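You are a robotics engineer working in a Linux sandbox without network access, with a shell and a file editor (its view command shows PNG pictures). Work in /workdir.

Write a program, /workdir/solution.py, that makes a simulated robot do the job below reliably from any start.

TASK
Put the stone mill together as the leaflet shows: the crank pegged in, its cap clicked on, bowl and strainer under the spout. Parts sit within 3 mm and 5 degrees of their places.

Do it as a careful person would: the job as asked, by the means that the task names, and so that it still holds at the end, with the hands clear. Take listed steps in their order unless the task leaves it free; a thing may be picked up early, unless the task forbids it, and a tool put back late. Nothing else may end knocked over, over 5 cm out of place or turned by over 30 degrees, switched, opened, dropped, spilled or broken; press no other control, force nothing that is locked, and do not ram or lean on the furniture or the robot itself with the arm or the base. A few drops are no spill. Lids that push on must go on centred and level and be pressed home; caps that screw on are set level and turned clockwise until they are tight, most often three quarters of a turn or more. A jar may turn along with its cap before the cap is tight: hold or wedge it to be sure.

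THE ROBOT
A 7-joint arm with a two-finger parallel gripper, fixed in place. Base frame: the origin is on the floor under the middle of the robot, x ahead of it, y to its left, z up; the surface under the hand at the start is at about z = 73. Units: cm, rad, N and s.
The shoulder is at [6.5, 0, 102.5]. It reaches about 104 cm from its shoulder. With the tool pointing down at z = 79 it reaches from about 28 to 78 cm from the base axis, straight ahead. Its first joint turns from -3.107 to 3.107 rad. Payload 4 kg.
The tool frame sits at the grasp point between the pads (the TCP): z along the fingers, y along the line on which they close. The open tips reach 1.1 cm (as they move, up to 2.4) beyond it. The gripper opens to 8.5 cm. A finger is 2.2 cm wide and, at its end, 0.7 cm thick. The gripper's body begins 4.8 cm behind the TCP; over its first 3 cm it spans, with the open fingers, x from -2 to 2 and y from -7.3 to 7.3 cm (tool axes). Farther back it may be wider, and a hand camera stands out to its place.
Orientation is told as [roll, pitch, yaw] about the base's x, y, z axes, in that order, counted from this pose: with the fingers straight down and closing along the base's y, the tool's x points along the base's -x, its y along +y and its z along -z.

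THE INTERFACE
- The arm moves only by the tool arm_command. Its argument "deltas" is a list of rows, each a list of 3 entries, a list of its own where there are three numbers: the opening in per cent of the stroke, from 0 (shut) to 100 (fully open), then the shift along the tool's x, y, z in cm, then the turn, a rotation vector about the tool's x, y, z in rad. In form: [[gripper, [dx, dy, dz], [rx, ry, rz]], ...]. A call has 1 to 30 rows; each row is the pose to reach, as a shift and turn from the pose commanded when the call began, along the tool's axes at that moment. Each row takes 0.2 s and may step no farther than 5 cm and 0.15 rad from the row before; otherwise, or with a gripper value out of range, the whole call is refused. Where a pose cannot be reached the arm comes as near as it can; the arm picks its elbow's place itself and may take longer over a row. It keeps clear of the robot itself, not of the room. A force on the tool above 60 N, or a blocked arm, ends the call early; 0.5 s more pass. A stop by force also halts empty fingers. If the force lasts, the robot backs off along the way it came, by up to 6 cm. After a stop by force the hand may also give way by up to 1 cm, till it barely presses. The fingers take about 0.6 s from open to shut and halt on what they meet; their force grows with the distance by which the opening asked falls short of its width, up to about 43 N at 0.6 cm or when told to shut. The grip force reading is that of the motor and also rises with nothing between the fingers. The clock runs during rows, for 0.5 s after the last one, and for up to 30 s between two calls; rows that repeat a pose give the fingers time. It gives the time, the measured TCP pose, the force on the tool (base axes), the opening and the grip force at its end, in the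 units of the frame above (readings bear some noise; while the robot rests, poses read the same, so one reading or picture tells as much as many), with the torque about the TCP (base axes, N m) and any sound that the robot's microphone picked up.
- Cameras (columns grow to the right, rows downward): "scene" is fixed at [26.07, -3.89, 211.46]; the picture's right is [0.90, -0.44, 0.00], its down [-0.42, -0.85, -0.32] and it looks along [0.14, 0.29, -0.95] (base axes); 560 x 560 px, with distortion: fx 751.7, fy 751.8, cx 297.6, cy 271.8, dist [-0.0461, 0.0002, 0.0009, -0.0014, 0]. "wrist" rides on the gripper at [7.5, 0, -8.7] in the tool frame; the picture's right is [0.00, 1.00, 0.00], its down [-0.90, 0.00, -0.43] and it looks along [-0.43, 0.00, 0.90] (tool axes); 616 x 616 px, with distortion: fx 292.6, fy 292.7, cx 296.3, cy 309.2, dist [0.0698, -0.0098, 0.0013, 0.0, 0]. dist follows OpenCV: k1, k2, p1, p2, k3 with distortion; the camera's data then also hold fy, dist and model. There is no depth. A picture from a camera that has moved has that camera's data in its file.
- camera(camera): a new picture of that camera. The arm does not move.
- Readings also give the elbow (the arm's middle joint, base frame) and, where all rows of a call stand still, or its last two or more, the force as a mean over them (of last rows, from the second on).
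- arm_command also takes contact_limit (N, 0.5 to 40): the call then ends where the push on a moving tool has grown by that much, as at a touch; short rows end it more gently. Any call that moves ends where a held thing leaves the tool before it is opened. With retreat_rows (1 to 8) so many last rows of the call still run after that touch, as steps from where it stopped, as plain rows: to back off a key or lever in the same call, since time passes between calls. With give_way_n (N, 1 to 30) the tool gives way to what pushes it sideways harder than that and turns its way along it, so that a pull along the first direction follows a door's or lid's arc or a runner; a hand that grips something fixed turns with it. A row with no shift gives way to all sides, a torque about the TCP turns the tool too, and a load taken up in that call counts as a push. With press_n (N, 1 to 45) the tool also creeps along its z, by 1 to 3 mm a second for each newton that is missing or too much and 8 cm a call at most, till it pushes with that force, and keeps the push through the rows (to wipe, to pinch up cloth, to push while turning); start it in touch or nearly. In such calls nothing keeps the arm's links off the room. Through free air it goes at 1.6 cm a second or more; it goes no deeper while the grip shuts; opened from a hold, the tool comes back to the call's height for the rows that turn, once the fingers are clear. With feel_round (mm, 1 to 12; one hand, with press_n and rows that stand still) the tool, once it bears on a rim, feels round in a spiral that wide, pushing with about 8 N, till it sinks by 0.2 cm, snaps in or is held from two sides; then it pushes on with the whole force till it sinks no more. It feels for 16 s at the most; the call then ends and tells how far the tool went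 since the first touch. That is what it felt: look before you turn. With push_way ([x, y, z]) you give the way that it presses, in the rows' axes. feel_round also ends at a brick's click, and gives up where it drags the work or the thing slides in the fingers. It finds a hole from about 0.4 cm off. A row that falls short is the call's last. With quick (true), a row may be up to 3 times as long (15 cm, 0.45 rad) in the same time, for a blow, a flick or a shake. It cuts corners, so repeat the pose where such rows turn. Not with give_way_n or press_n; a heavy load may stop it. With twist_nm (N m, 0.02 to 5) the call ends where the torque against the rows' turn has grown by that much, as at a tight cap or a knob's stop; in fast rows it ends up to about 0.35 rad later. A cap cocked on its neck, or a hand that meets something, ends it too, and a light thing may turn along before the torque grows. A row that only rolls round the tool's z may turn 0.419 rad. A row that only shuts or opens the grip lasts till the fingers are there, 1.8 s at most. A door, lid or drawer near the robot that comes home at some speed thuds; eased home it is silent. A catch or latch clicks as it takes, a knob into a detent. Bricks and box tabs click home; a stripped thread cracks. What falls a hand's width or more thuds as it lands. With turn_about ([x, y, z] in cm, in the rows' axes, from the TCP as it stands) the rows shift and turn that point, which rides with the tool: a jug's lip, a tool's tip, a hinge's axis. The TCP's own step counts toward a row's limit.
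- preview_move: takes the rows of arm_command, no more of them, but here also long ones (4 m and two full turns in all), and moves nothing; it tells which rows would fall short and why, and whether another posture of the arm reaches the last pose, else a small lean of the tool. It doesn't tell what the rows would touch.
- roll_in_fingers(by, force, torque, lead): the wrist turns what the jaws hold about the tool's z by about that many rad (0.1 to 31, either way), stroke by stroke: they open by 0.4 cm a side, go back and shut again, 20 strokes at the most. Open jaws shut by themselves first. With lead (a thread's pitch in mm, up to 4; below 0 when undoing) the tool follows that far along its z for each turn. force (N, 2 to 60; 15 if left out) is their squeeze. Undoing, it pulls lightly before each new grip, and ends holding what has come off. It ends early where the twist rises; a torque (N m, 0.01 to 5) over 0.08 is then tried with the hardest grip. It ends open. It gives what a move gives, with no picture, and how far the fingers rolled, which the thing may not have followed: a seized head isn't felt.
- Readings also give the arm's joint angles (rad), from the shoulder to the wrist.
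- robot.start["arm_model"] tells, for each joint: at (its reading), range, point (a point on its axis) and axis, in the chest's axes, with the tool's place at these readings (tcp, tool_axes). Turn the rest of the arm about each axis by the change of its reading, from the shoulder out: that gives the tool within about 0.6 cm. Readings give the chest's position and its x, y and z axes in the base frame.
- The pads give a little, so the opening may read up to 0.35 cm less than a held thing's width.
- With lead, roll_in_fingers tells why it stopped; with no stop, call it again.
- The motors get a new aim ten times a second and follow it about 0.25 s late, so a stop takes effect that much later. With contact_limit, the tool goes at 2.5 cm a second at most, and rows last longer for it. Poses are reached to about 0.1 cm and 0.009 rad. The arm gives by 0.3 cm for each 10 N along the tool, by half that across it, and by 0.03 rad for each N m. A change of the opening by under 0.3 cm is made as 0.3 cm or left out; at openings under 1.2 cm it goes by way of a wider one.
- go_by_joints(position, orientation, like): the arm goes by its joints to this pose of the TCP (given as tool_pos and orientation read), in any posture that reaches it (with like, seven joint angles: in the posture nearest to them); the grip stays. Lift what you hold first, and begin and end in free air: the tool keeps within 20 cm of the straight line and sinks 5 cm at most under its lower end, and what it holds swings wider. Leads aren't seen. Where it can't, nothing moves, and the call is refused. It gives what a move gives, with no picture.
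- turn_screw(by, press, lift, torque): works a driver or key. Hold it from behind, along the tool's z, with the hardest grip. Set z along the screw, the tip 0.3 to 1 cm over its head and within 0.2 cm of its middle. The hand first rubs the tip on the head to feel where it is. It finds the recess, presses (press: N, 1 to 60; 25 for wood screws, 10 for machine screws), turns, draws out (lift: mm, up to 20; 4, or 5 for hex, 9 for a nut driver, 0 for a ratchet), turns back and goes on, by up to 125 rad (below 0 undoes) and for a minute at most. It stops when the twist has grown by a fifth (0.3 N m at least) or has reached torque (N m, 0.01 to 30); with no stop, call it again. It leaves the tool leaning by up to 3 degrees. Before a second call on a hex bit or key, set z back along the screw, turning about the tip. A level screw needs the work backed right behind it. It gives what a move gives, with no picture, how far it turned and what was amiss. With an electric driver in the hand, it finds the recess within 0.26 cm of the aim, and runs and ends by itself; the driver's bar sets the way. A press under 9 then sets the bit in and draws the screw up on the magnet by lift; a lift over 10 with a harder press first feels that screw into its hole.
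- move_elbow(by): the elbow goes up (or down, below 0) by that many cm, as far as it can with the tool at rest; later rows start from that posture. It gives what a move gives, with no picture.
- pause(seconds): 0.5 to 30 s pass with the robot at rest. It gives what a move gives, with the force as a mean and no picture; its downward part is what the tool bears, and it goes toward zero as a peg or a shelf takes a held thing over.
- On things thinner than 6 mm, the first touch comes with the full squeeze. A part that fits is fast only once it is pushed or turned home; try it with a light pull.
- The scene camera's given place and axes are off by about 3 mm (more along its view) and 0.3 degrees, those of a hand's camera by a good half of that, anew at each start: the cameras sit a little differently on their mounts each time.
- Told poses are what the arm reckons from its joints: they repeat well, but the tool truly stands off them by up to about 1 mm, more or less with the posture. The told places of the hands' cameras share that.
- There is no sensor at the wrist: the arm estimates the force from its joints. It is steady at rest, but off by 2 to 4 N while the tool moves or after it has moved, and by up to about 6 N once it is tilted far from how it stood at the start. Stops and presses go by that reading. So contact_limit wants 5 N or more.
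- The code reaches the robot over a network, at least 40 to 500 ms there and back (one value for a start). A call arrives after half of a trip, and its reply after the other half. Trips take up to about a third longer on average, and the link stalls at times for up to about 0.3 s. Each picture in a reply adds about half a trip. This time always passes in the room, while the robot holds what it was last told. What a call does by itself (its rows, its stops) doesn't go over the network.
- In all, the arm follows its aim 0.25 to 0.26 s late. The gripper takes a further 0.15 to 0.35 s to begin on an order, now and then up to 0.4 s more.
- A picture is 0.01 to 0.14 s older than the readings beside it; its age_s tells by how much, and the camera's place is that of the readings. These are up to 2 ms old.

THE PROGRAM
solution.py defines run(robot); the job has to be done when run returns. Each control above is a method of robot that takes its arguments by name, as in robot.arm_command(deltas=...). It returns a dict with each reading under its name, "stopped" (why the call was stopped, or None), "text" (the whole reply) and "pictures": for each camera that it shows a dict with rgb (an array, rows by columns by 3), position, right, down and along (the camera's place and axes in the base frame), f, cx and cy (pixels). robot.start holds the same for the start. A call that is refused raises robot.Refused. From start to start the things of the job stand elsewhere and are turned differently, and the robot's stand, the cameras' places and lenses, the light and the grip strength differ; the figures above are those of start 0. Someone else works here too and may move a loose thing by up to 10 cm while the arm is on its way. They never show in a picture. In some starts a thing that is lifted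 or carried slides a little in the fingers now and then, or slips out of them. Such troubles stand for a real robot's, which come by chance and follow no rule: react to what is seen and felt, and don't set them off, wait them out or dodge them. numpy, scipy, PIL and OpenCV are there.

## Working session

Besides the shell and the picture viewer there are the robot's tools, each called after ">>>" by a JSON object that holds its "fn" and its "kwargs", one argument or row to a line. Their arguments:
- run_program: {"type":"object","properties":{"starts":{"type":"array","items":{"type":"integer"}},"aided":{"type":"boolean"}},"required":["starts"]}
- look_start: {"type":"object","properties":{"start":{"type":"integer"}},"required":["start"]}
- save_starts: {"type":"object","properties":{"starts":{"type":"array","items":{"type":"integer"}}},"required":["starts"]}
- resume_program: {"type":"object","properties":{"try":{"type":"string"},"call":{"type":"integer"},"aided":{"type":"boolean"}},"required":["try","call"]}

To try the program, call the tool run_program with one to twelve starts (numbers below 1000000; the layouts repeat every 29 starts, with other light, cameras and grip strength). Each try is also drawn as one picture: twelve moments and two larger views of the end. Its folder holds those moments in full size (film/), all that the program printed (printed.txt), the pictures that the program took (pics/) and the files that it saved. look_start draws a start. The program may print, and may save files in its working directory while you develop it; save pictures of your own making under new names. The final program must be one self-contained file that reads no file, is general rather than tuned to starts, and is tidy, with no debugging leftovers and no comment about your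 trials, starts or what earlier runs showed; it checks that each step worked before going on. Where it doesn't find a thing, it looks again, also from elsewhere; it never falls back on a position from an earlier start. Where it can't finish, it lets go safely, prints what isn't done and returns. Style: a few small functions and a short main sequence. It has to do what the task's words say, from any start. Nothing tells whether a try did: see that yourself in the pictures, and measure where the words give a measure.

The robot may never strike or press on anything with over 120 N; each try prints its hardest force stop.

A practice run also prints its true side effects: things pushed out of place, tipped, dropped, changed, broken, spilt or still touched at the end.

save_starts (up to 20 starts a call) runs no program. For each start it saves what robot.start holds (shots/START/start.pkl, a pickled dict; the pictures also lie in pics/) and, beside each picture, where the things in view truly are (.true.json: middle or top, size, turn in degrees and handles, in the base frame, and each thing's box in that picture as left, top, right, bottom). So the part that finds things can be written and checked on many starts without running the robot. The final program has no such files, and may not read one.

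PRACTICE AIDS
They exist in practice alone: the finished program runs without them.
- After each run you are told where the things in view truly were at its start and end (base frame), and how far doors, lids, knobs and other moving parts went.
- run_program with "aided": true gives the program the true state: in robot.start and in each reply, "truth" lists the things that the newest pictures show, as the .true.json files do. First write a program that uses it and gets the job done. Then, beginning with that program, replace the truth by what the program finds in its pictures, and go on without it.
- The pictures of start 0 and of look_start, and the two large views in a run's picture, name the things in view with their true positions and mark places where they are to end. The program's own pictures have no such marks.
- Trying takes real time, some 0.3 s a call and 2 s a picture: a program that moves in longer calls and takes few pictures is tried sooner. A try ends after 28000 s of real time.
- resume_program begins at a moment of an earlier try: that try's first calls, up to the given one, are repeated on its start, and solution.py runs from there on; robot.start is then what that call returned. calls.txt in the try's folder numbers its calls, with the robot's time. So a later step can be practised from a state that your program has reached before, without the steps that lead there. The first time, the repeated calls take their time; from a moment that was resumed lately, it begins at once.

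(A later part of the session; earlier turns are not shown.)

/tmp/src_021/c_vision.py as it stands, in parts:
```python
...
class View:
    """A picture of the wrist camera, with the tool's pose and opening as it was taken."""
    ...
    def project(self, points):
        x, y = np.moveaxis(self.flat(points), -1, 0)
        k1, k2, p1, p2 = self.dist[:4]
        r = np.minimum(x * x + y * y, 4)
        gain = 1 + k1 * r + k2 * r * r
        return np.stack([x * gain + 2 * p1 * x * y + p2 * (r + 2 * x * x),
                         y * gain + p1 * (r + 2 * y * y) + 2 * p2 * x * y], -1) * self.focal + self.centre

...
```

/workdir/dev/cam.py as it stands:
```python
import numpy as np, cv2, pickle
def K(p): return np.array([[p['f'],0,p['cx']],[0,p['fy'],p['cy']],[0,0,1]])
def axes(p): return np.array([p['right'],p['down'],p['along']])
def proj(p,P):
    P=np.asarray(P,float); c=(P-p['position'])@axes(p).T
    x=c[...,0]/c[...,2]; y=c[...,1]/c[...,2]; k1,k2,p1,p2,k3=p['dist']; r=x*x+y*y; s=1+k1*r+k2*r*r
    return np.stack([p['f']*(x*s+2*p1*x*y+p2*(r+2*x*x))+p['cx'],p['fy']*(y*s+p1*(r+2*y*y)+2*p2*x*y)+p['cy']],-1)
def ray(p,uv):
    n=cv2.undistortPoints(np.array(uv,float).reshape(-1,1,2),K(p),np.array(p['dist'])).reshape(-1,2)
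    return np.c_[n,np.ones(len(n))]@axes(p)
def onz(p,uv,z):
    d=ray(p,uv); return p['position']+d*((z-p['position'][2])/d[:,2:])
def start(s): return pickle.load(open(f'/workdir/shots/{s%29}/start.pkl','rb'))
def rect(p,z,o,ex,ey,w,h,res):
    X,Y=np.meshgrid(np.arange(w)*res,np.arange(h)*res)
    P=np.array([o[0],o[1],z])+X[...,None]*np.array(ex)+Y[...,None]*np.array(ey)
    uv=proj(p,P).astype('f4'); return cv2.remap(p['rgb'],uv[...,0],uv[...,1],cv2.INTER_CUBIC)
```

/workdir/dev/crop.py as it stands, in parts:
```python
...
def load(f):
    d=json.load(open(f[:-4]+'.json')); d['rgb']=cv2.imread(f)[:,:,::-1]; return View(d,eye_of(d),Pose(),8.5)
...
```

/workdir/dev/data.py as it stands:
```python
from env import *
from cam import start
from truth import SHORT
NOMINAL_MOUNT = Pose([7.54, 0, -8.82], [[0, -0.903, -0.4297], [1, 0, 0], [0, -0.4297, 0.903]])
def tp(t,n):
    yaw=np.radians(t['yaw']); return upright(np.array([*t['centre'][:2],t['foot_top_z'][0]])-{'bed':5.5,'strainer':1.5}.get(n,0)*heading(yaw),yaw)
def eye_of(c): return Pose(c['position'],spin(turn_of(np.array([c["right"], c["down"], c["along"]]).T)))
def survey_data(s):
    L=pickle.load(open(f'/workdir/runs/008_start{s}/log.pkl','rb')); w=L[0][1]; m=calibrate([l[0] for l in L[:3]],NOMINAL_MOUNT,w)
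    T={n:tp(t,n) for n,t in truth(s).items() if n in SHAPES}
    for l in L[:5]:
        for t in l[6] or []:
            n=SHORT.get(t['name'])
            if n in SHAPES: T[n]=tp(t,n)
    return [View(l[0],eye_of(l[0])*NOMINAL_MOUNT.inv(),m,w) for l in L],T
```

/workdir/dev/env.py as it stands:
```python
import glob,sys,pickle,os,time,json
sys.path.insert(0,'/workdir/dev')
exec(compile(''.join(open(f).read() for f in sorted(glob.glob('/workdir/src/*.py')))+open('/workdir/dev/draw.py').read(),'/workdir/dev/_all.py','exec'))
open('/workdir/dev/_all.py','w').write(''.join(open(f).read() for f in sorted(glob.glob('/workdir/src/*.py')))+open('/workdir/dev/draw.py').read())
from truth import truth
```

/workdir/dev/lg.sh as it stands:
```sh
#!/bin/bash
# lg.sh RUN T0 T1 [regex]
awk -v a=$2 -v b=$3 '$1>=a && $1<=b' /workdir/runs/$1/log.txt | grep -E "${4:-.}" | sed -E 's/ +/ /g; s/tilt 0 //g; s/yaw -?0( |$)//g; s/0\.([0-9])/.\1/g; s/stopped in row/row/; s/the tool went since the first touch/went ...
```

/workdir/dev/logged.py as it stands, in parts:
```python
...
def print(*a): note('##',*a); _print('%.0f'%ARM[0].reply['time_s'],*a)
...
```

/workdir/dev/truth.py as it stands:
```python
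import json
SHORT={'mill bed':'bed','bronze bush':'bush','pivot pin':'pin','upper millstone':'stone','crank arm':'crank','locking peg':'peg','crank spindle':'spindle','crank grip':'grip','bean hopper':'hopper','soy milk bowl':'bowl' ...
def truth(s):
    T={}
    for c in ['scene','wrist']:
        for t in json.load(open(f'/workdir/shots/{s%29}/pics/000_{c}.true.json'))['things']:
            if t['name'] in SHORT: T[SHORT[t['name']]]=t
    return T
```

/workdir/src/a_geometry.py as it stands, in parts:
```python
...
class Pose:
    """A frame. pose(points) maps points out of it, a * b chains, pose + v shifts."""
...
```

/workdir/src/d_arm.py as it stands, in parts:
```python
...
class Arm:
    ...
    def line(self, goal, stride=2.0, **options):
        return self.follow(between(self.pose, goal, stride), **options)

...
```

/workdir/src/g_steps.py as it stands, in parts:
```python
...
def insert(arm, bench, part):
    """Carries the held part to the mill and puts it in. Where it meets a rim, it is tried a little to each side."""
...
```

```bash
cd /workdir; cat runs/022_start40/trace.txt runs/022_start40/calls.txt; python3 - <<'EOF'
import pickle,numpy as np
for s in range(29):
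    try: d=pickle.load(open(f'/workdir/shots/{s}/start.pkl','rb'))
    except Exception as e: print(s,e); continue
    print(s,d['tool_pos'],d['orientation'],d['joint angles'])
EOF
for r in 62 64 65; do echo == $r; W=170 dev/lg.sh 022_start$r 0 600 "pushed|##|steered|review|in_place|clicked|heard" | sed -E 's/ bed s.*//' ; done
```

```text
0 0.0 [  2.14  41.8  102.59] F [0. 0. 0.] T [0. 0. 0.] w 8.52 []
1 1.3 [  2.31  41.7  102.56] F [ 1.5  0.5 -1.3] T [ 0.06  0.26 -0.13] w 8.52 ['the forearm leant on something, up to 22 N', "stopped: the arm was blocked (forearm on the robot's body)"]
2 2.8 [  2.92  41.27 102.1 ] F [-0.7  0.4 -0.8] T [-0.13 -0.04  0.  ] w 8.52 ['the forearm leant on something, up to 62 N', 'hardest press of base, trunk or arm so far: 60 N', "stopped in row 4: the arm was blocked (forearm on the robot's body)"]
1 1.3 s go_by_joints
2 2.8 s arm_command
0 [3.51, 45.88, 101.65] [0.0, 0.0, 0.0] [1.602, 0.384, -0.028, 1.473, 0.01, 1.285, 1.51]
1 [45.18, 8.42, 108.81] [0.0, 0.0, 0.005] [-0.564, 0.417, -1.168, 1.456, 0.384, 1.518, 2.555]
2 [42.56, -24.31, 106.31] [0.0, 0.0, 0.0] [-0.281, 0.319, 0.438, 1.44, -0.134, 1.412, -2.421]
3 [5.97, 37.15, 111.92] [0.002, 0.0, 0.0] [1.562, 0.136, -0.007, 1.475, 0.002, 1.529, 1.574]
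4 [43.84, 13.85, 107.08] [0.0, 0.0, 0.002] [-0.401, 0.414, -1.114, 1.497, 0.37, 1.461, 2.424]
5 [46.02, 0.78, 110.5] [0.0, -0.002, 0.0] [-0.826, 0.599, -1.531, 1.408, 0.604, 1.681, 2.522]
6 [33.75, 31.23, 108.09] [0.0, 0.0, 0.002] [0.782, 0.257, -0.08, 1.447, 0.021, 1.438, 2.281]
7 [41.65, 19.51, 106.23] [0.0, 0.0, 0.002] [0.045, 0.291, -0.611, 1.518, 0.169, 1.384, 2.475]
8 [45.84, -3.89, 110.73] [0.0, -0.001, 0.0] [-2.398, -0.649, -1.452, 1.401, -0.66, 1.775, -2.321]
9 [45.16, 13.15, 102.87] [0.0, 0.0, 0.0] [-0.332, 0.419, -0.949, 1.574, 0.347, 1.328, 2.478]
10 [29.94, 37.72, 106.78] [0.0, 0.0, 0.002] [1.025, 0.328, 0.033, 1.389, -0.012, 1.424, 2.152]
11 [42.2, 19.74, 110.74] [0.0, 0.0, 0.0] [0.162, 0.269, -0.457, 1.377, 0.119, 1.524, 2.531]
12 [31.36, 30.73, 109.61] [-0.002, 0.0, 0.002] [0.887, 0.206, 0.012, 1.464, -0.002, 1.473, 2.267]
13 [46.01, 0.65, 103.08] [0.002, -0.002, 0.0] [-0.822, 0.843, -1.714, 1.606, 0.836, 1.653, 2.271]
14 [48.12, 24.84, 102.37] [0.0, 0.0, 0.0] [0.291, 0.482, -0.391, 1.339, 0.182, 1.356, 2.461]
15 [48.71, 3.08, 105.93] [0.0, 0.0, 0.002] [-0.606, 0.478, -1.073, 1.449, 0.419, 1.461, 2.677]
16 [26.09, 37.89, 108.89] [0.0, 0.0, 0.0] [1.091, 0.279, 0.014, 1.389, -0.003, 1.473, 2.066]
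17 [21.94, 30.52, 110.2] [0.0, 0.0, 0.002] [1.075, 0.077, -0.009, 1.599, 0.0, 1.466, 2.058]
18 [33.81, 31.13, 106.94] [-0.002, 0.0, 0.003] [0.764, 0.264, -0.098, 1.477, 0.026, 1.405, 2.281]
19 [24.38, 36.07, 111.89] [0.0, 0.0, 0.0] [1.122, 0.216, 0.037, 1.377, -0.009, 1.55, 2.054]
20 [41.72, 19.34, 108.57] [0.0, 0.0, 0.002] [0.073, 0.274, -0.564, 1.456, 0.145, 1.454, 2.505]
21 [45.98, -1.33, 108.48] [0.002, 0.0, 0.0] [2.201, -0.778, 1.344, 1.52, 0.77, 1.765, 2.382]
22 [26.52, 37.57, 109.47] [0.0, 0.0, 0.002] [1.077, 0.276, 0.01, 1.375, -0.003, 1.491, 2.079]
23 [9.61, 41.51, 109.88] [0.0, 0.002, -0.002] [1.44, 0.25, -0.054, 1.398, 0.012, 1.494, 1.646]
24 [42.17, 14.96, 101.73] [0.0, 0.0, 0.0] [-0.244, 0.34, -0.853, 1.67, 0.269, 1.253, 2.477]
25 [39.5, 25.06, 101.36] [0.0, 0.0, 0.0] [0.382, 0.318, -0.347, 1.606, 0.113, 1.237, 2.391]
26 [17.15, 33.49, 112.05] [0.002, 0.0, 0.0] [1.229, 0.093, -0.017, 1.524, 0.0, 1.525, 1.895]
27 [47.55, -2.7, 111.01] [-0.002, -0.004, 0.002] [0.822, 0.574, 1.593, 1.401, -0.583, 1.723, -2.466]
28 [40.78, 18.47, 106.94] [0.0, 0.0, 0.0] [-0.038, 0.269, -0.688, 1.536, 0.171, 1.4, 2.48]
== 62
 72 pushed bush True left -.06 F [-1.1 1.8 3.4]
 78 in_place bush .88 misfit [-.22 .15 0. ] err [-.01 -.23 -.18]
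 106 pushed pin True left -.21 F [-1.9 1.8 .3]
 111 in_place pin .68 misfit [-.21 .14 0. ] err [ .03 -.19 -.16]
 162 pushed stone True left -.01 F [-.1 1.8 -5.9]
 167 steered [-0. .03 0. ] true [-.02 .05] y0 pin t1
 174 in_place stone .84 misfit [-.03 .07 0. ] err [ .14 -.12 .04]
 214 pushed crank True left -.34 F [-7.7 8.9 0. ]
 219 in_place crank .87 misfit [-.05 .11 .01] err [ .02 -.14 .07] tilt 1
 251 pushed peg True left -.12 F [-2.8 3. 3.2]
 257 in_place peg 1.00 misfit [-.08 .06 0. ] err [ .07 -.13 -.06]
 285 pushed spindle True left -.10 F [-.8 .2 1.9]
 290 in_place spindle .88 misfit [.02 .02 0. ] err [ .1 -.16 -.02] tilt 1
 329 pushed grip True left .03 F [-2.1 2.1 3.5]
 335 in_place grip .92 misfit [.07 .08 0. ] err [ .08 -.18 .04] tilt 1
 364 pushed cap True left .12 F [.5 1.6 5.4]
 367 ! ['heard: snap'] F [-1. 3.6 12.5] z 96.8 w 2.16
 369 clicked True
 374 in_place cap .98 misfit [.01 0. 0. ] err [ .09 -.14 -.08] tilt 1
 396 steered [-0. .02 .01] true [.05 .12] y-1 pin t0
 403 steered [-0. .02 0. ] true [.05 .12] y0 pin t0
 434 pushed hopper True left -.09 F [-1.3 .6 2.9]
 440 in_place hopper .99 misfit [-.05 .03 0. ] err [ .04 -.22 -.03]
 468 pushed bowl True left -.05 F [-.7 .6 0. ]
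 474 in_place bowl .86 misfit [.02 .01 .01] err [ .1 -.17 .03]
 480 ## strainer: it is not where it was
 496 in_place strainer .03 misfit [-.58 .04 .02] err [ 7.01 15.66 3.2 ] yaw 73
 510 in_place bowl .95 misfit [-.01 .03 0. ] err [ .08 -.18 .09]
 510 in_place hopper .93 misfit [-.09 .04 .01] err [ .06 -.2 -.07]
 510 in_place peg 1.00 misfit [-.11 .04 0. ] err [ .07 -.15 -.05]
 510 reviewed; to do ['strainer'] set()
 546 pushed strainer True left .04 F [.6 .1 1.1]
 552 in_place strainer .95 misfit [.06 .07 0. ] err [ .07 -.01 .05]
 565 in_place strainer .90 misfit [.06 .07 0. ] err [ .08 -.15 .14]
 565 in_place hopper .87 misfit [-.06 .05 .01] err [ .09 -.18 -.03]
 565 in_place peg .91 misfit [-.12 .06 0. ] err [ .07 -.16 -.06]
 565 reviewed; to do [] set()
 565 ## The mill is put together.
== 64
 72 pushed bush True left .00 F [-7.7 -3.3 11.6]
 77 in_place bush .87 misfit [-.08 .02 0. ] err [ .04 .04 -.11]
 106 pushed pin True left -.03 F [-4.1 -1.9 4.9]
 111 in_place pin .69 misfit [-.27 .15 0. ] err [-.02 .03 -.3 ]
 144 pushed stone True left .05 F [-.5 .2 -4.5]
 153 steered [0. .03 0. ] true [-.01 .1 ] y0 pin t0
 160 in_place stone .87 misfit [.01 .1 .01] err [ .11 .08 -.03]
 197 pushed crank True left -.29 F [-9.7 7.5 .1]
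 203 in_place crank .83 misfit [-.04 0. .01] err [ .18 -.02 .07] tilt 1
 233 pushed peg True left .01 F [-1.1 -.7 .2]
 238 in_place peg 1.00 misfit [-.08 .05 0. ] err [ .01 0. -.07]
 266 pushed spindle False left 1.39 F [-2.2 .8 9.8]
 275 pushed spindle True left -.07 F [-4. .1 3.5]
 280 in_place spindle .93 misfit [0. .03 0. ] err [ .02 .11 -.1 ] tilt 1
 322 pushed grip True left .08 F [-1.3 -1.1 4.5]
 327 in_place grip .96 misfit [.04 .06 0. ] err [ .07 .06 -.01] tilt 1
 355 pushed cap True left .13 F [-2.3 -.5 5.6]
 357 ! ['heard: snap'] F [-3.5 1.2 12. ] z 96.8 w 2.17
 359 clicked True
 364 in_place cap .98 misfit [.04 .01 0. ] err [ .12 .05 -.11] tilt 1
 384 steered [0. .02 0. ] true [-.01 .1 ] y0 pin t0
 391 steered [-0. .05 0. ] true [-.16 .1 ] y0 pin t1
 418 pushed hopper True left -.18 F [-4.1 -2.8 9.7]
 424 in_place hopper 1.00 misfit [-.04 .06 0. ] err [ .08 .01 -.08]
 453 pushed bowl True left -.15 F [ .2 -1.2 2. ]
 458 in_place bowl .86 misfit [-.04 .13 0. ] err [ .16 .04 -.03]
 504 pushed strainer False left .42 F [-1.1 -.3 -1.5]
 521 pushed strainer True left -.00 F [-1.5 .7 1.5]
 526 in_place strainer .97 misfit [.01 .11 0. ] err [ .15 -0. .01]
 537 in_place strainer .91 misfit [.01 .13 0. ] err [.16 .11 .08]
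 537 in_place hopper 1.00 misfit [-.1 .02 0. ] err [ .19 .03 -.03]
 537 in_place peg 1.00 misfit [-.08 .06 0. ] err [.11 .1 .03]
 537 reviewed; to do [] set()
 537 ## The mill is put together.
== 65
 70 pushed bush True left -.06 F [-5.6 -2.7 9.2]
 76 in_place bush .81 misfit [-.05 .03 0. ] err [ .2 -.14 .02]
 106 pushed pin True left -.07 F [-2.1 -.6 4.3]
 112 in_place pin .72 misfit [-.28 .14 .01] err [-0. -.16 -.22]
 159 pushed stone True left -.04 F [ .9 -1.3 -7. ]
 164 steered [-0. .02 0. ] true [-0. -0.] y0 pin t0
 170 in_place stone .84 misfit [-.03 .02 .01] err [ .12 -.16 .04] yaw -1
 212 pushed crank True left -.30 F [-5.3 1.6 -1.7]
 218 in_place crank .86 misfit [-.13 .02 .01] err [ .12 -.26 .14] tilt 1
 248 pushed peg True left -.02 F [-1.6 .2 7.6]
 253 in_place peg 1.00 misfit [0. .07 0. ] err [ .18 -.08 .13]
 283 pushed spindle True left .01 F [-.3 -1.3 5.1]
 288 in_place spindle .95 misfit [-.16 .15 .01] err [ .07 -.22 -.18] tilt 1
 327 pushed grip True left -.05 F [-.9 -1.8 4.3]
 332 in_place grip .94 misfit [.06 .07 0. ] err [ .15 -.07 .1 ] tilt 1
 365 pushed cap True left .10 F [ .4 -.6 6.8]
 368 ! ['heard: snap'] F [ 1.6 .7 11.8] z 96.9 w 2.16
 370 clicked True
 375 in_place cap .99 misfit [.03 .02 0. ] err [ .2 -.15 -.02] tilt 1
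 398 steered [-0. .04 .01] true [.04 .09] y-1 pin t1
 403 steered [-0. .07 0. ] true [.04 .09] y-1 pin t1
 439 pushed hopper False left 1.05 F [-1. -2.1 11.7]
 448 pushed hopper True left -.13 F [-2.5 2.6 4.8]
 453 in_place hopper 1.00 misfit [-.09 .02 0. ] err [ .17 -.13 -.04]
 483 pushed bowl True left -.06 F [-1. -.4 2.1]
 489 in_place bowl .87 misfit [-.05 .12 .01] err [ .16 -.19 -.03]
 524 pushed strainer True left .07 F [0. .3 2.7]
 530 in_place strainer .89 misfit [.06 .1 .01] err [ .03 -.04 .09]
 543 in_place strainer .89 misfit [.05 .1 0. ] err [ .16 -.08 .13]
 543 in_place hopper .82 misfit [-.07 .05 .01] err [ .21 -.08 -0. ]
 543 in_place peg .86 misfit [-.11 .03 0. ] err [ .09 -.07 0. ]
 543 reviewed; to do [] set()
 543 ## The mill is put together.
```

>>> {"fn": "save_starts", "kwargs": {
  "starts": [40,42,43,44,45,46,47,48,49,50,51,52,53,54,55,56,57,59,60,61]
}}

```text
shots/40: start.pkl, pics/000_scene.true.json, pics/000_wrist.true.json
shots/42: start.pkl, pics/000_scene.true.json, pics/000_wrist.true.json
shots/43: start.pkl, pics/000_scene.true.json, pics/000_wrist.true.json
shots/44: start.pkl, pics/000_scene.true.json, pics/000_wrist.true.json
shots/45: start.pkl, pics/000_scene.true.json, pics/000_wrist.true.json
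shots/46: start.pkl, pics/000_scene.true.json, pics/000_wrist.true.json
shots/47: start.pkl, pics/000_scene.true.json, pics/000_wrist.true.json
shots/48: start.pkl, pics/000_scene.true.json, pics/000_wrist.true.json
shots/49: start.pkl, pics/000_scene.true.json, pics/000_wrist.true.json
shots/50: start.pkl, pics/000_scene.true.json, pics/000_wrist.true.json
shots/51: start.pkl, pics/000_scene.true.json, pics/000_wrist.true.json
shots/52: start.pkl, pics/000_scene.true.json, pics/000_wrist.true.json
shots/53: start.pkl, pics/000_scene.true.json, pics/000_wrist.true.json
shots/54: start.pkl, pics/000_scene.true.json, pics/000_wrist.true.json
shots/55: start.pkl, pics/000_scene.true.json, pics/000_wrist.true.json
shots/56: start.pkl, pics/000_scene.true.json, pics/000_wrist.true.json
shots/57: start.pkl, pics/000_scene.true.json, pics/000_wrist.true.json
shots/59: start.pkl, pics/000_scene.true.json, pics/000_wrist.true.json
shots/60: start.pkl, pics/000_scene.true.json, pics/000_wrist.true.json
shots/61: start.pkl, pics/000_scene.true.json, pics/000_wrist.true.json
```

View /workdir/runs/022_start40/film.png

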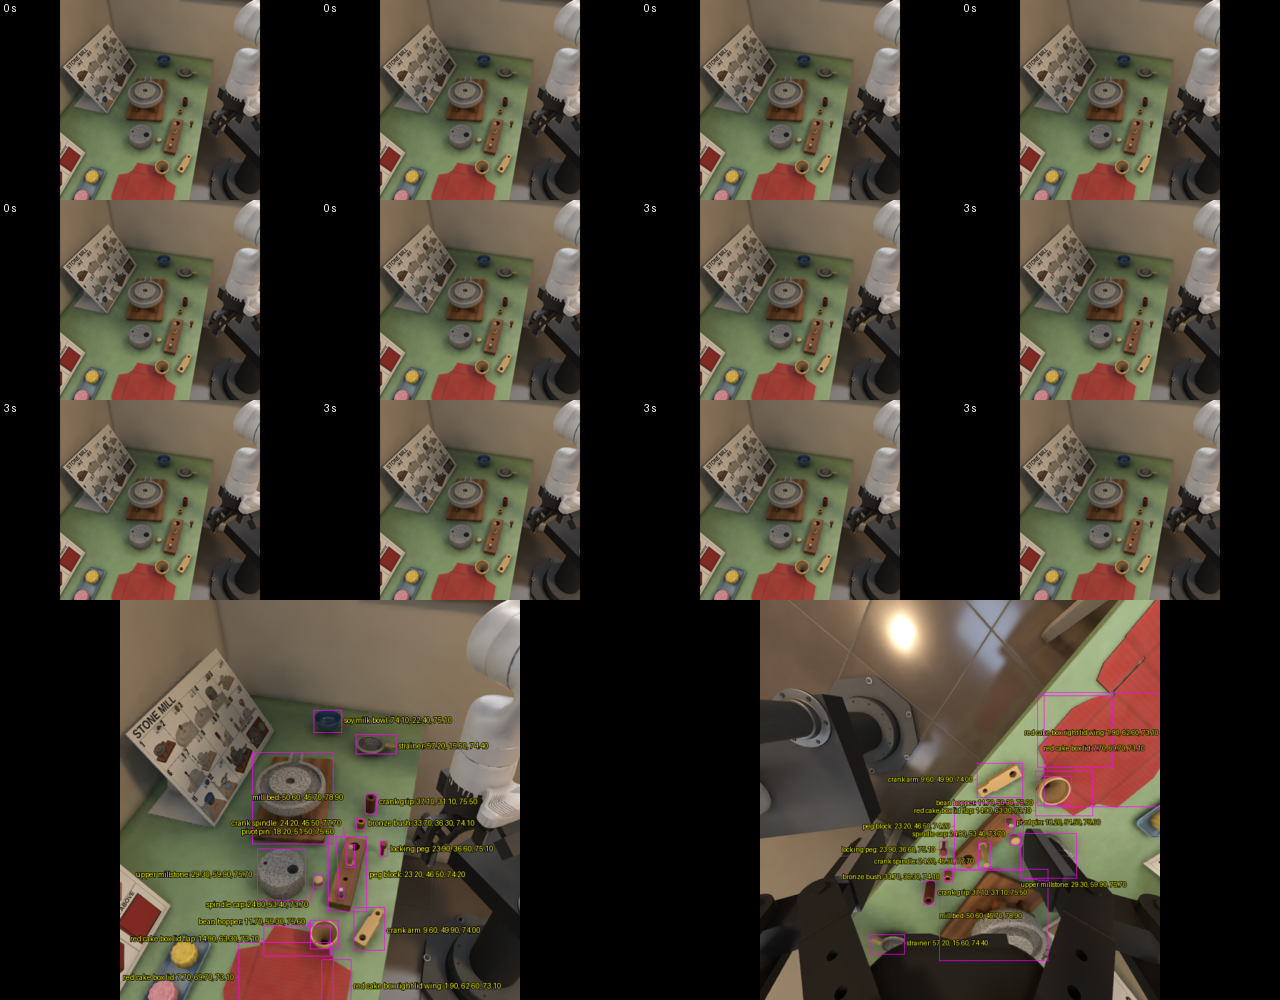

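```bash
cd /workdir && python3 - <<'EOF'
import pickle,numpy as np,os
np.set_printoptions(precision=2,suppress=True,linewidth=200)
for s in sorted(map(int,os.listdir('/workdir/shots'))):
    d=pickle.load(open(f'/workdir/shots/{s}/start.pkl','rb'))
    print(s,np.array(d['tool_pos']),np.array(d['joint angles']),'elb',np.array(d['elbow']),'cam',np.array(d['pictures']['scene']['position']))
d=pickle.load(open(f'/workdir/shots/40/start.pkl','rb')); print(d['text']); print(d['arm_model'])
EOF
for r in runs/02[12]_*; do echo $r; sed -n 2,3p $r/trace.txt 2>/dev/null| cut -c1-200; head -3 $r/calls.txt; done; grep -h -i -E "leant|blocked|robot's body" runs/*/log.txt | cut -c1-200 | head
```

```text
0 [  3.51  45.88 101.65] [ 1.6   0.38 -0.03  1.47  0.01  1.28  1.51] elb [  6.02  15.8  141.5 ] cam [ 26.07  -3.89 211.46]
1 [ 45.18   8.42 108.81] [-0.56  0.42 -1.17  1.46  0.38  1.52  2.56] elb [ 19.51  -9.6  141.2 ] cam [ -4.86  65.38 162.01]
2 [ 42.56 -24.31 106.31] [-0.28  0.32  0.44  1.44 -0.13  1.41 -2.42] elb [ 18.81  -4.3  142.29] cam [ 11.45  42.61 161.66]
3 [  5.97  37.15 111.92] [ 1.56  0.14 -0.01  1.48  0.    1.53  1.57] elb [  6.58   5.71 144.19] cam [ 55.35 -26.29 167.05]
4 [ 43.84  13.85 107.08] [-0.4   0.41 -1.11  1.5   0.37  1.46  2.42] elb [ 20.72  -7.19 141.21] cam [-27.69  45.16 136.43]
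5 [ 46.02   0.78 110.5 ] [-0.83  0.6  -1.53  1.41  0.6   1.68  2.52] elb [ 20.92 -17.79 137.61] cam [-23.52  38.22 144.44]
6 [ 33.75  31.23 108.09] [ 0.78  0.26 -0.08  1.45  0.02  1.44  2.28] elb [ 13.89   7.11 143.19] cam [-31.03  72.46 177.61]
7 [ 41.65  19.51 106.23] [ 0.04  0.29 -0.61  1.52  0.17  1.38  2.48] elb [ 17.71  -0.1  142.9 ] cam [-19.23  48.83 157.99]
8 [ 45.84  -3.89 110.73] [-2.4  -0.65 -1.45  1.4  -0.66  1.77 -2.32] elb [ 24.37  18.3  135.6 ] cam [-26.85  84.07 158.6 ]
9 [ 45.16  13.15 102.87] [-0.33  0.42 -0.95  1.57  0.35  1.33  2.48] elb [ 21.5   -6.19 141.1 ] cam [-60.87  58.49 155.4 ]
10 [ 29.94  37.72 106.78] [ 1.02  0.33  0.03  1.39 -0.01  1.42  2.15] elb [ 13.49  11.31 142.29] cam [ 59.16 -25.95 163.32]
11 [ 42.2   19.74 110.74] [ 0.16  0.27 -0.46  1.38  0.12  1.52  2.53] elb [ 16.9    1.18 143.08] cam [-21.39  38.18 161.92]
12 [ 31.36  30.73 109.61] [ 0.89  0.21  0.01  1.46 -0.    1.47  2.27] elb [ 11.81   6.3  143.7 ] cam [-32.52  27.22 137.46]
13 [ 46.01   0.65 103.08] [-0.82  0.84 -1.71  1.61  0.84  1.65  2.27] elb [ 26.19 -23.6  130.88] cam [-23.37  25.61 143.35]
14 [ 48.12  24.84 102.37] [ 0.29  0.48 -0.39  1.34  0.18  1.36  2.46] elb [ 24.59   5.   139.89] cam [-30.28  36.49 137.11]
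15 [ 48.71   3.08 105.93] [-0.61  0.48 -1.07  1.45  0.42  1.46  2.68] elb [ 21.   -11.48 140.09] cam [-49.66  69.58 173.9 ]
16 [ 26.09  37.89 108.89] [ 1.09  0.28  0.01  1.39 -0.    1.47  2.07] elb [ 11.79  10.1  142.9 ] cam [ 45.45 -24.41 163.47]
17 [ 21.94  30.52 110.2 ] [ 1.07  0.08 -0.01  1.6   0.    1.47  2.06] elb [  8.01   2.6  144.4 ] cam [-58.15  73.33 158.03]
18 [ 33.81  31.13 106.94] [ 0.76  0.26 -0.1   1.48  0.03  1.41  2.28] elb [ 14.21   7.11 143.1 ] cam [-56.22  62.21 178.73]
19 [ 24.38  36.07 111.89] [ 1.12  0.22  0.04  1.38 -0.01  1.55  2.05] elb [ 10.4    8.02 143.6 ] cam [-16.41  57.44 156.28]
20 [ 41.72  19.34 108.57] [ 0.07  0.27 -0.56  1.46  0.14  1.45  2.5 ] elb [ 17.01   0.19 143.1 ] cam [-28.7   54.23 140.6 ]
21 [ 45.98  -1.33 108.48] [ 2.2  -0.78  1.34  1.52  0.77  1.76  2.38] elb [ 24.   -22.89 132.87] cam [-12.85  45.66 158.67]
22 [ 26.52  37.57 109.47] [ 1.08  0.28  0.01  1.38 -0.    1.49  2.08] elb [ 11.88   9.82 142.99] cam [-18.47  54.41 149.28]
23 [  9.61  41.51 109.88] [ 1.44  0.25 -0.05  1.4   0.01  1.49  1.65] elb [  7.89  10.2  143.29] cam [-51.38  70.01 170.64]
24 [ 42.17  14.96 101.73] [-0.24  0.34 -0.85  1.67  0.27  1.25  2.48] elb [ 18.99  -4.01 142.31] cam [ -6.32  61.7  168.59]
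25 [ 39.5   25.06 101.36] [ 0.38  0.32 -0.35  1.61  0.11  1.24  2.39] elb [ 18.18   4.31 142.52] cam [ -4.59  51.69 157.22]
26 [ 17.15  33.49 112.05] [ 1.23  0.09 -0.02  1.52  0.    1.52  1.9 ] elb [  7.79   3.52 144.39] cam [-25.24  48.19 151.42]
27 [ 47.55  -2.7  111.01] [ 0.82  0.57  1.59  1.4  -0.58  1.72 -2.47] elb [ 22.8   16.3  137.51] cam [-15.63  57.48 141.51]
28 [ 40.78  18.47 106.94] [-0.04  0.27 -0.69  1.54  0.17  1.4   2.48] elb [ 16.71  -1.09 143.21] cam [-72.92  72.78 192.18]
40 [  2.14  41.8  102.59] [ 1.64  0.29 -0.02  1.58  0.01  1.27  1.48] elb [  5.69  11.9  142.79] cam [-19.64  76.02 151.08]
42 [ 25.    38.61 108.76] [ 1.09  0.28 -0.03  1.39  0.01  1.47  2.02] elb [ 11.9   10.19 142.9 ] cam [-25.49  41.76 134.46]
43 [ 17.6   33.28 110.53] [1.23 0.09 0.   1.57 0.   1.48 1.91] elb [  7.81   3.5  144.39] cam [ 37.97   8.06 178.68]
44 [  3.02  37.49 110.6 ] [ 1.64  0.15 -0.01  1.5   0.    1.49  1.5 ] elb [  6.11   6.31 144.09] cam [ 38.52 -31.15 159.39]
45 [ 48.37   7.87 103.99] [-0.51  0.52 -1.12  1.49  0.47  1.42  2.52] elb [ 23.38 -10.8  139.21] cam [-21.45  38.66 158.84]
46 [ 31.43  31.07 101.35] [ 0.9   0.26  0.02  1.67 -0.01  1.22  2.27] elb [ 13.11   7.99 143.21] cam [-64.88  49.01 159.16]
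47 [  6.17  37.12 112.03] [ 1.54  0.14 -0.02  1.47  0.    1.53  1.58] elb [  6.7    5.7  144.18] cam [-37.34  65.77 143.52]
48 [ 37.98  25.93 112.13] [ 0.65  0.23 -0.04  1.35  0.01  1.56  2.45] elb [ 14.09   5.42 143.4 ] cam [ -4.22  56.51 166.34]
49 [ 24.66  38.86 107.92] [ 1.11  0.29 -0.01  1.41  0.    1.44  2.02] elb [ 11.8   10.42 142.79] cam [-62.07  63.13 150.94]
50 [ 21.32  40.73 108.96] [ 1.19  0.29 -0.03  1.37  0.01  1.48  1.93] elb [ 11.1   11.09 142.8 ] cam [ 57.32 -18.64 166.34]
51 [ 41.65  19.44 107.23] [ 0.06  0.28 -0.59  1.49  0.16  1.41  2.49] elb [ 17.4    0.01 143.  ] cam [ -3.35  59.13 161.11]
52 [ 47.25  26.83 107.91] [ 0.42  0.45 -0.26  1.18  0.11  1.52  2.48] elb [ 22.92   7.   140.39] cam [-32.61  46.69 145.31]
53 [ 23.81  29.11 111.37] [ 1.    0.07 -0.02  1.57  0.    1.5   2.12] elb [  8.     2.1  144.51] cam [-13.53  68.39 160.14]
54 [ 45.33  29.9  102.68] [ 0.57  0.47 -0.12  1.32  0.05  1.36  2.45] elb [ 22.1   9.8 140.1] cam [-15.37  42.21 150.12]
55 [ 18.33  44.57 102.43] [ 1.3   0.39  0.    1.45 -0.    1.31  1.84] elb [ 10.79  15.1  141.49] cam [ 47.89 -24.44 160.47]
56 [  9.74  44.91 106.61] [ 1.55  0.34  0.1   1.38 -0.04  1.42  1.69] elb [  6.79  13.92 142.19] cam [-82.61  65.12 184.11]
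57 [ 47.51  -7.35 104.14] [ 0.29  0.31  0.65  1.56 -0.19  1.34 -2.77] elb [ 18.81   3.21 142.42] cam [-44.19  64.28 165.09]
59 [ 47.81  25.9  104.32] [ 0.36  0.47 -0.33  1.28  0.15  1.41  2.47] elb [ 23.91   6.01 140.1 ] cam [-20.19  57.65 152.18]
60 [ 43.5  14.9 110.5] [-0.38  0.42 -1.17  1.4   0.38  1.57  2.39] elb [ 20.98  -7.09 141.2 ] cam [ 18.64  64.15 144.28]
61 [ 28.63  35.97 105.79] [ 0.98  0.28 -0.03  1.49  0.01  1.37  2.13] elb [ 12.91   9.4  142.89] cam [-77.26  48.21 192.92]
time_s: 0.0
tool_pos: [2.14, 41.8, 102.59]
orientation: [0.0, 0.0, -0.002]
ft_force: [0.0, 0.0, 0.0]
ft_torque: [0.0, 0.0, 0.0]
grip_width: 8.52
gripper_force: 0.0
joint angles: [1.644, 0.288, -0.019, 1.583, 0.005, 1.271, 1.477]
elbow: [5.69, 11.9, 142.79]
chest position: [-0.0, 0.0, 102.48]
chest axes: [[1.0, 0.0, 0.0], [0.0, 1.0, 0.0], [0.0, 0.0, 1.0]]
{'at': [1.64445, 0.2878, -0.01955, 1.58284, 0.00559, 1.27043, 1.47585], 'range': [[-3.05433, 3.05433], [-2.19911, 2.19911], [-3.05433, 3.05433], [0.03491, 2.53073], [-3.05433, 3.05433], [-2.04204, 2.04204], [-3.05433, 3.05433]], 'point': [[6.0, 0.0, -12.84], [6.54, 0.04, 0.0], [6.73, 6.04, 20.17], [5.66, 11.94, 40.35], [3.15, 31.71, 34.2], [2.18, 41.78, 31.07], [2.16, 41.79, 14.32]], 'axis': [[0.0, 0.0, 1.0], [-0.9973, -0.0736, 0.0], [0.0209, -0.2831, -0.9589], [-0.9957, -0.0923, 0.0056], [0.0898, -0.9512, 0.2953], [-0.9956, -0.0939, 0.0002], [0.0003, -0.0007, 1.0]], 'slides': [False, False, False, False, False, False, False], 'tcp': [2.16, 41.8, 0.12], 'tool_axes': [[-1.0, 0.001, 0.0003], [0.001, 1.0, 0.0007], [-0.0003, 0.0007, -1.0]]}
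runs/021_start58
1 7.9 s go_by_joints
2 9.4 s arm_command
3 9.5 s camera
runs/021_start62
1 8.2 s go_by_joints
2 9.7 s arm_command
3 9.9 s camera
runs/021_start64
1 8.6 s go_by_joints
2 10.0 s arm_command
3 10.1 s camera
runs/022_start40
1 1.3 [  2.31  41.7  102.56] F [ 1.5  0.5 -1.3] T [ 0.06  0.26 -0.13] w 8.52 ['the forearm leant on something, up to 22 N', "stopped: the arm was blocked (forearm on the robot's body)"]
2 2.8 [  2.92  41.27 102.1 ] F [-0.7  0.4 -0.8] T [-0.13 -0.04  0.  ] w 8.52 ['the forearm leant on something, up to 62 N', 'hardest press of base, trunk or arm so far: 60 N', "stopped in row 4: the a
1 1.3 s go_by_joints
2 2.8 s arm_command
runs/022_start62
1 8.2 [ 14.96  31.63 105.84] F [ 0.5 -1.  -0.2] T [0.25 0.04 0.22] w 8.53 []
2 9.7 [ 14.98  31.74 105.82] F [ 2.1 -0.7  0.5] T [0.03 0.21 0.27] w 8.53 []
1 8.2 s go_by_joints
2 9.7 s arm_command
3 9.9 s camera
runs/022_start64
1 8.6 [ 19.88  29.98 105.92] F [ 0.9 -0.3 -0.3] T [0.22 0.04 0.14] w 8.50 []
2 10.0 [ 19.85  29.86 105.83] F [-0.2 -0.1 -0.9] T [ 0.26 -0.12  0.05] w 8.50 []
1 8.6 s go_by_joints
2 10.0 s arm_command
3 10.1 s camera
runs/022_start65
1 7.8 [ 12.37  32.38 105.85] F [-0.2 -1.3  0.8] T [ 0.24  0.05 -0.06] w 8.53 []
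2 9.3 [ 12.31  32.4  105.79] F [-0.8 -1.  -0.8] T [ 0.31 -0.02 -0.02] w 8.53 []
1 7.8 s go_by_joints
2 9.3 s arm_command
3 9.5 s camera
  164     ! ['stops so far: 1', 'stopped in row 6: the arm was blocked'] F [-0.6  0.5 -9.6] z 78.7 w 7.14
  166     ! ['stops so far: 2', 'stopped in row 7: the arm was blocked'] F [  0.2   1.3 -11.1] z 81.0 w 7.14
    1     ! ['the forearm leant on something, up to 22 N', "stopped: the arm was blocked (forearm on the robot's body)"] F [ 1.5  0.5 -1.3] z 102.6 w 8.52
    3     ! ['the forearm leant on something, up to 62 N', 'hardest press of base, trunk or arm so far: 60 N', "stopped in row 4: the arm was blocked (forearm on the robot's body)"] F [-0.7  0.4 -0.8]
```

```bash
cd /workdir && python3 - <<'EOF'
import cv2,numpy as np
a=cv2.imread('shots/40/pics/000_scene.png'); b=cv2.imread('shots/40/pics/000_wrist.png'); c=cv2.imread('shots/0/pics/000_scene.png') 
a=cv2.resize(a,(616,616)); c=cv2.resize(c,(616,616))
cv2.imwrite('/tmp/v.png',np.clip(np.hstack([a,b,c])*1.3,0,255).astype('u1'))
EOF
```

```text
(no output)
```

View /tmp/v.png

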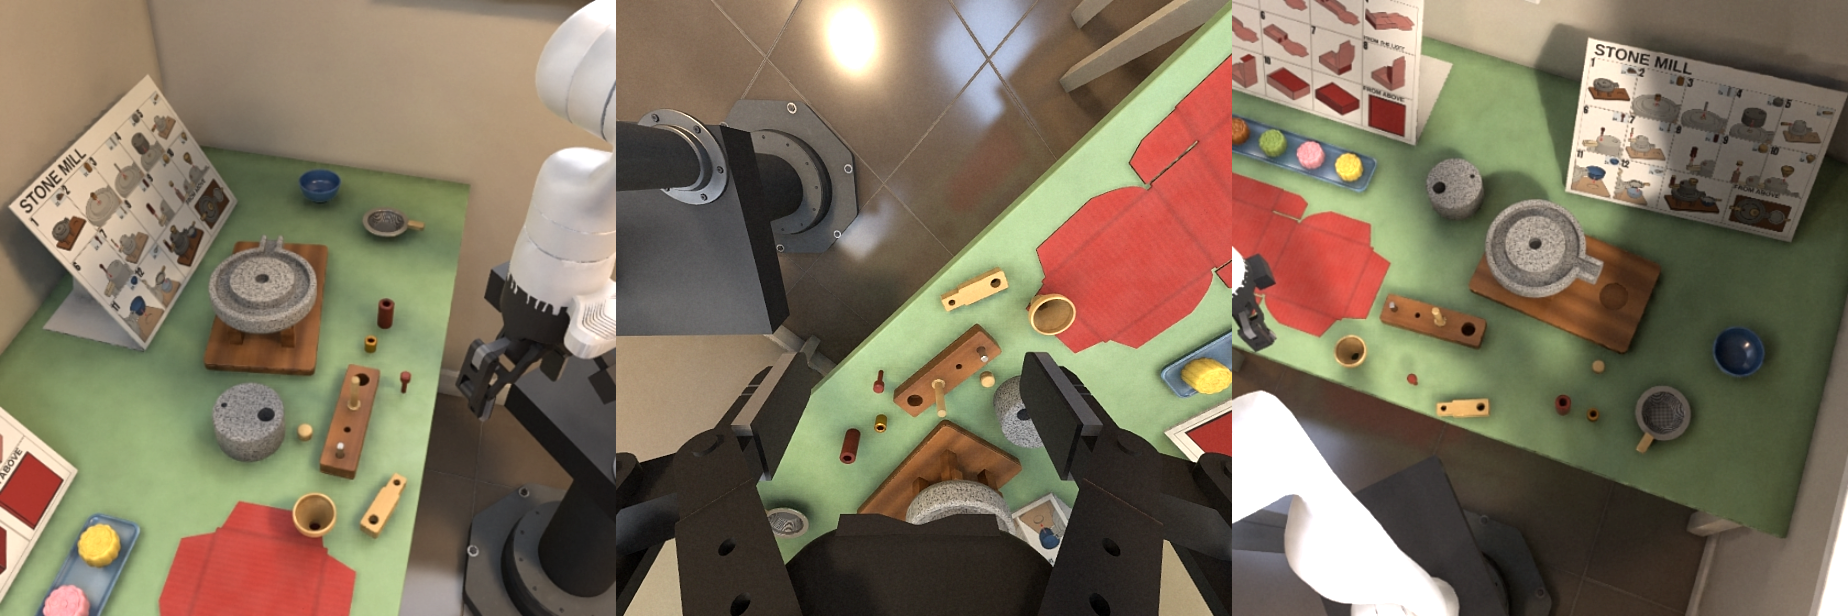

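```bash
cd /workdir && python3 - <<'EOF'
import cv2,numpy as np
ims=[cv2.resize(cv2.imread(f'shots/{s}/pics/000_scene.png'),(450,450)) for s in (56,61,28,46,49,3,44,55)]
cv2.imwrite('/tmp/v.png',np.clip(np.vstack([np.hstack(ims[:4]),np.hstack(ims[4:])])*1.3,0,255).astype('u1'))
EOF
```

```text
(no output)
```

View /tmp/v.png

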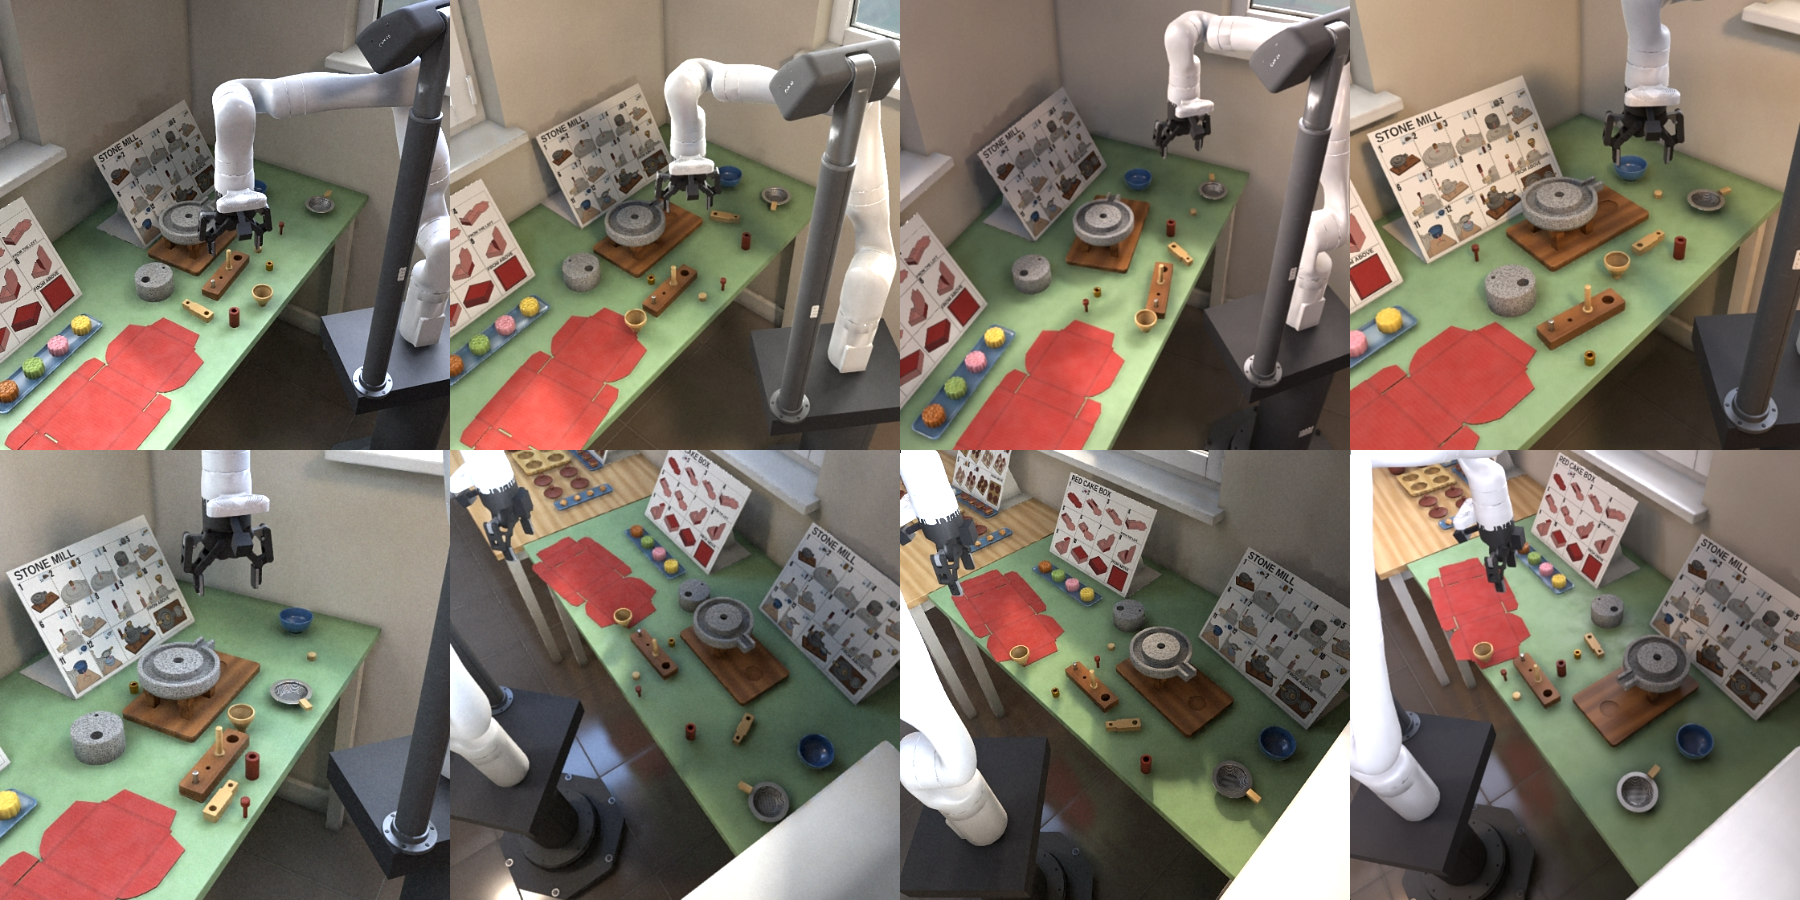

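```bash
cd /workdir && cat > /tmp/v.py <<'EOF'
import sys; sys.path.insert(0,'/workdir/dev')
from data import *
ims=[]
for s in (56,61,28):
    d=pickle.load(open(f'/workdir/shots/{s}/start.pkl','rb')); p=d['pictures']['scene']
    v=View(p,Pose(),eye_of(p),8.5)
    im=np.clip(p['rgb'][:,:,::-1]*1.4,0,255).astype('u1'); z=3
    im=cv2.resize(im,None,fx=z,fy=z,interpolation=cv2.INTER_CUBIC)
    for zz in (73,140,150,160):
        q=v.project(np.array([[-6,15,zz],[4,15,zz],[-6,25,zz]]))*z
        for k,c in ((1,(0,0,255)),(2,(0,255,0))): cv2.line(im,tuple(q[0].astype(int)),tuple(q[k].astype(int)),c,1)
    q=v.project(np.array([d['elbow']]))*z; cv2.circle(im,tuple(q[0].astype(int)),4,(255,0,255),-1)
    ims.append(im[:600,-600:]); print(s,v.project(np.array([[-6,15,73.]])), im.shape)
cv2.imwrite('/tmp/v.png',np.hstack(ims))
EOF
cd dev; python3 /tmp/v.py
```

```text
56 [[472.24 477.28]] (1680, 1680, 3)
61 [[436.82 509.32]] (1680, 1680, 3)
28 [[457.83 466.31]] (1680, 1680, 3)
```

View /tmp/v.png

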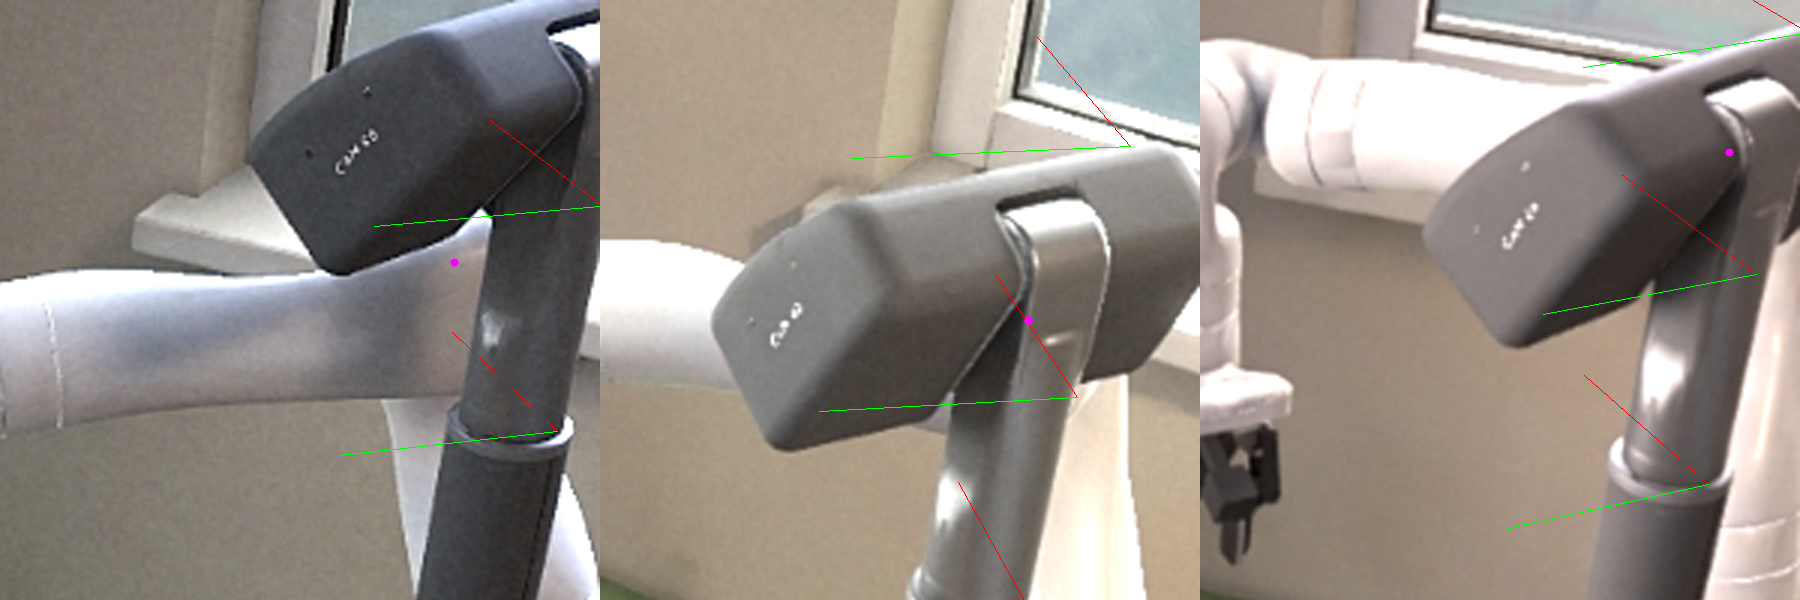

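```bash
cd /workdir && cat > /tmp/v.py <<'EOF'
import sys; sys.path.insert(0,'/workdir/dev')
from data import *
from scipy.optimize import least_squares
V=[]
for s in (56,61,28):
    d=pickle.load(open(f'/workdir/shots/{s}/start.pkl','rb')); p=d['pictures']['scene']
    V.append(View(p,Pose(),eye_of(p),8.5))
F={'low':[(335,274),(183,450),(317,347)],'fronttop':[(250,150),(112,318),(223,237)],'top':[(430,30),(255,197),(390,100)],'dot1':[(309,154),(152,323),(276,230)],'dot2':[(367,91),(193,265),(326,166)],
'collar':[(510,430),(375,590),(470,470)]}
for n,uv in F.items():
    uv=(np.array(uv)+[1080,0])/3-1/3
    r=least_squares(lambda x:np.concatenate([v.project(x[None])[0]-q for v,q in zip(V,uv)]),[0,20,150.])
    print(n,r.x,r.fun)
# which scene pictures show the head
for s in sorted(map(int,os.listdir('/workdir/shots'))):
    d=pickle.load(open(f'/workdir/shots/{s}/start.pkl','rb')); p=d['pictures']['scene']
    q=View(p,Pose(),eye_of(p),8.5).project(np.array([[0,22,150.],[0,8,150]]))
    if ((q>0)&(q<560)).all(1).any(): print(s,q.round(),p['position'])
EOF
cd dev; python3 /tmp/v.py
```

```text
low [ -5.95  26.23 148.45] [ 1.81 -2.34  0.28 -0.26 -1.97  2.76]
fronttop [ -1.65  28.43 151.83] [ 2.15 -0.25 -0.71 -0.36 -1.38  0.65]
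top [ -5.66  24.27 158.17] [-3.05 -5.38  3.28  2.03 -0.38  3.45]
dot1 [ -3.64  27.19 152.58] [-0.42 -2.52  1.18 -0.07 -0.68  2.7 ]
dot2 [ -5.13  26.17 155.61] [-2.92 -3.51  2.52  0.09  0.47  3.54]
collar [ -5.59  17.2  140.73] [-0.01 -4.16  1.68  2.52 -1.92  1.8 ]
28 [[470.  79.]
 [563.  63.]] [-72.92  72.78 192.18]
56 [[487.  55.]
 [587.  47.]] [-82.61  65.12 184.11]
61 [[445. 110.]
 [558. 104.]] [-77.26  48.21 192.92]
```

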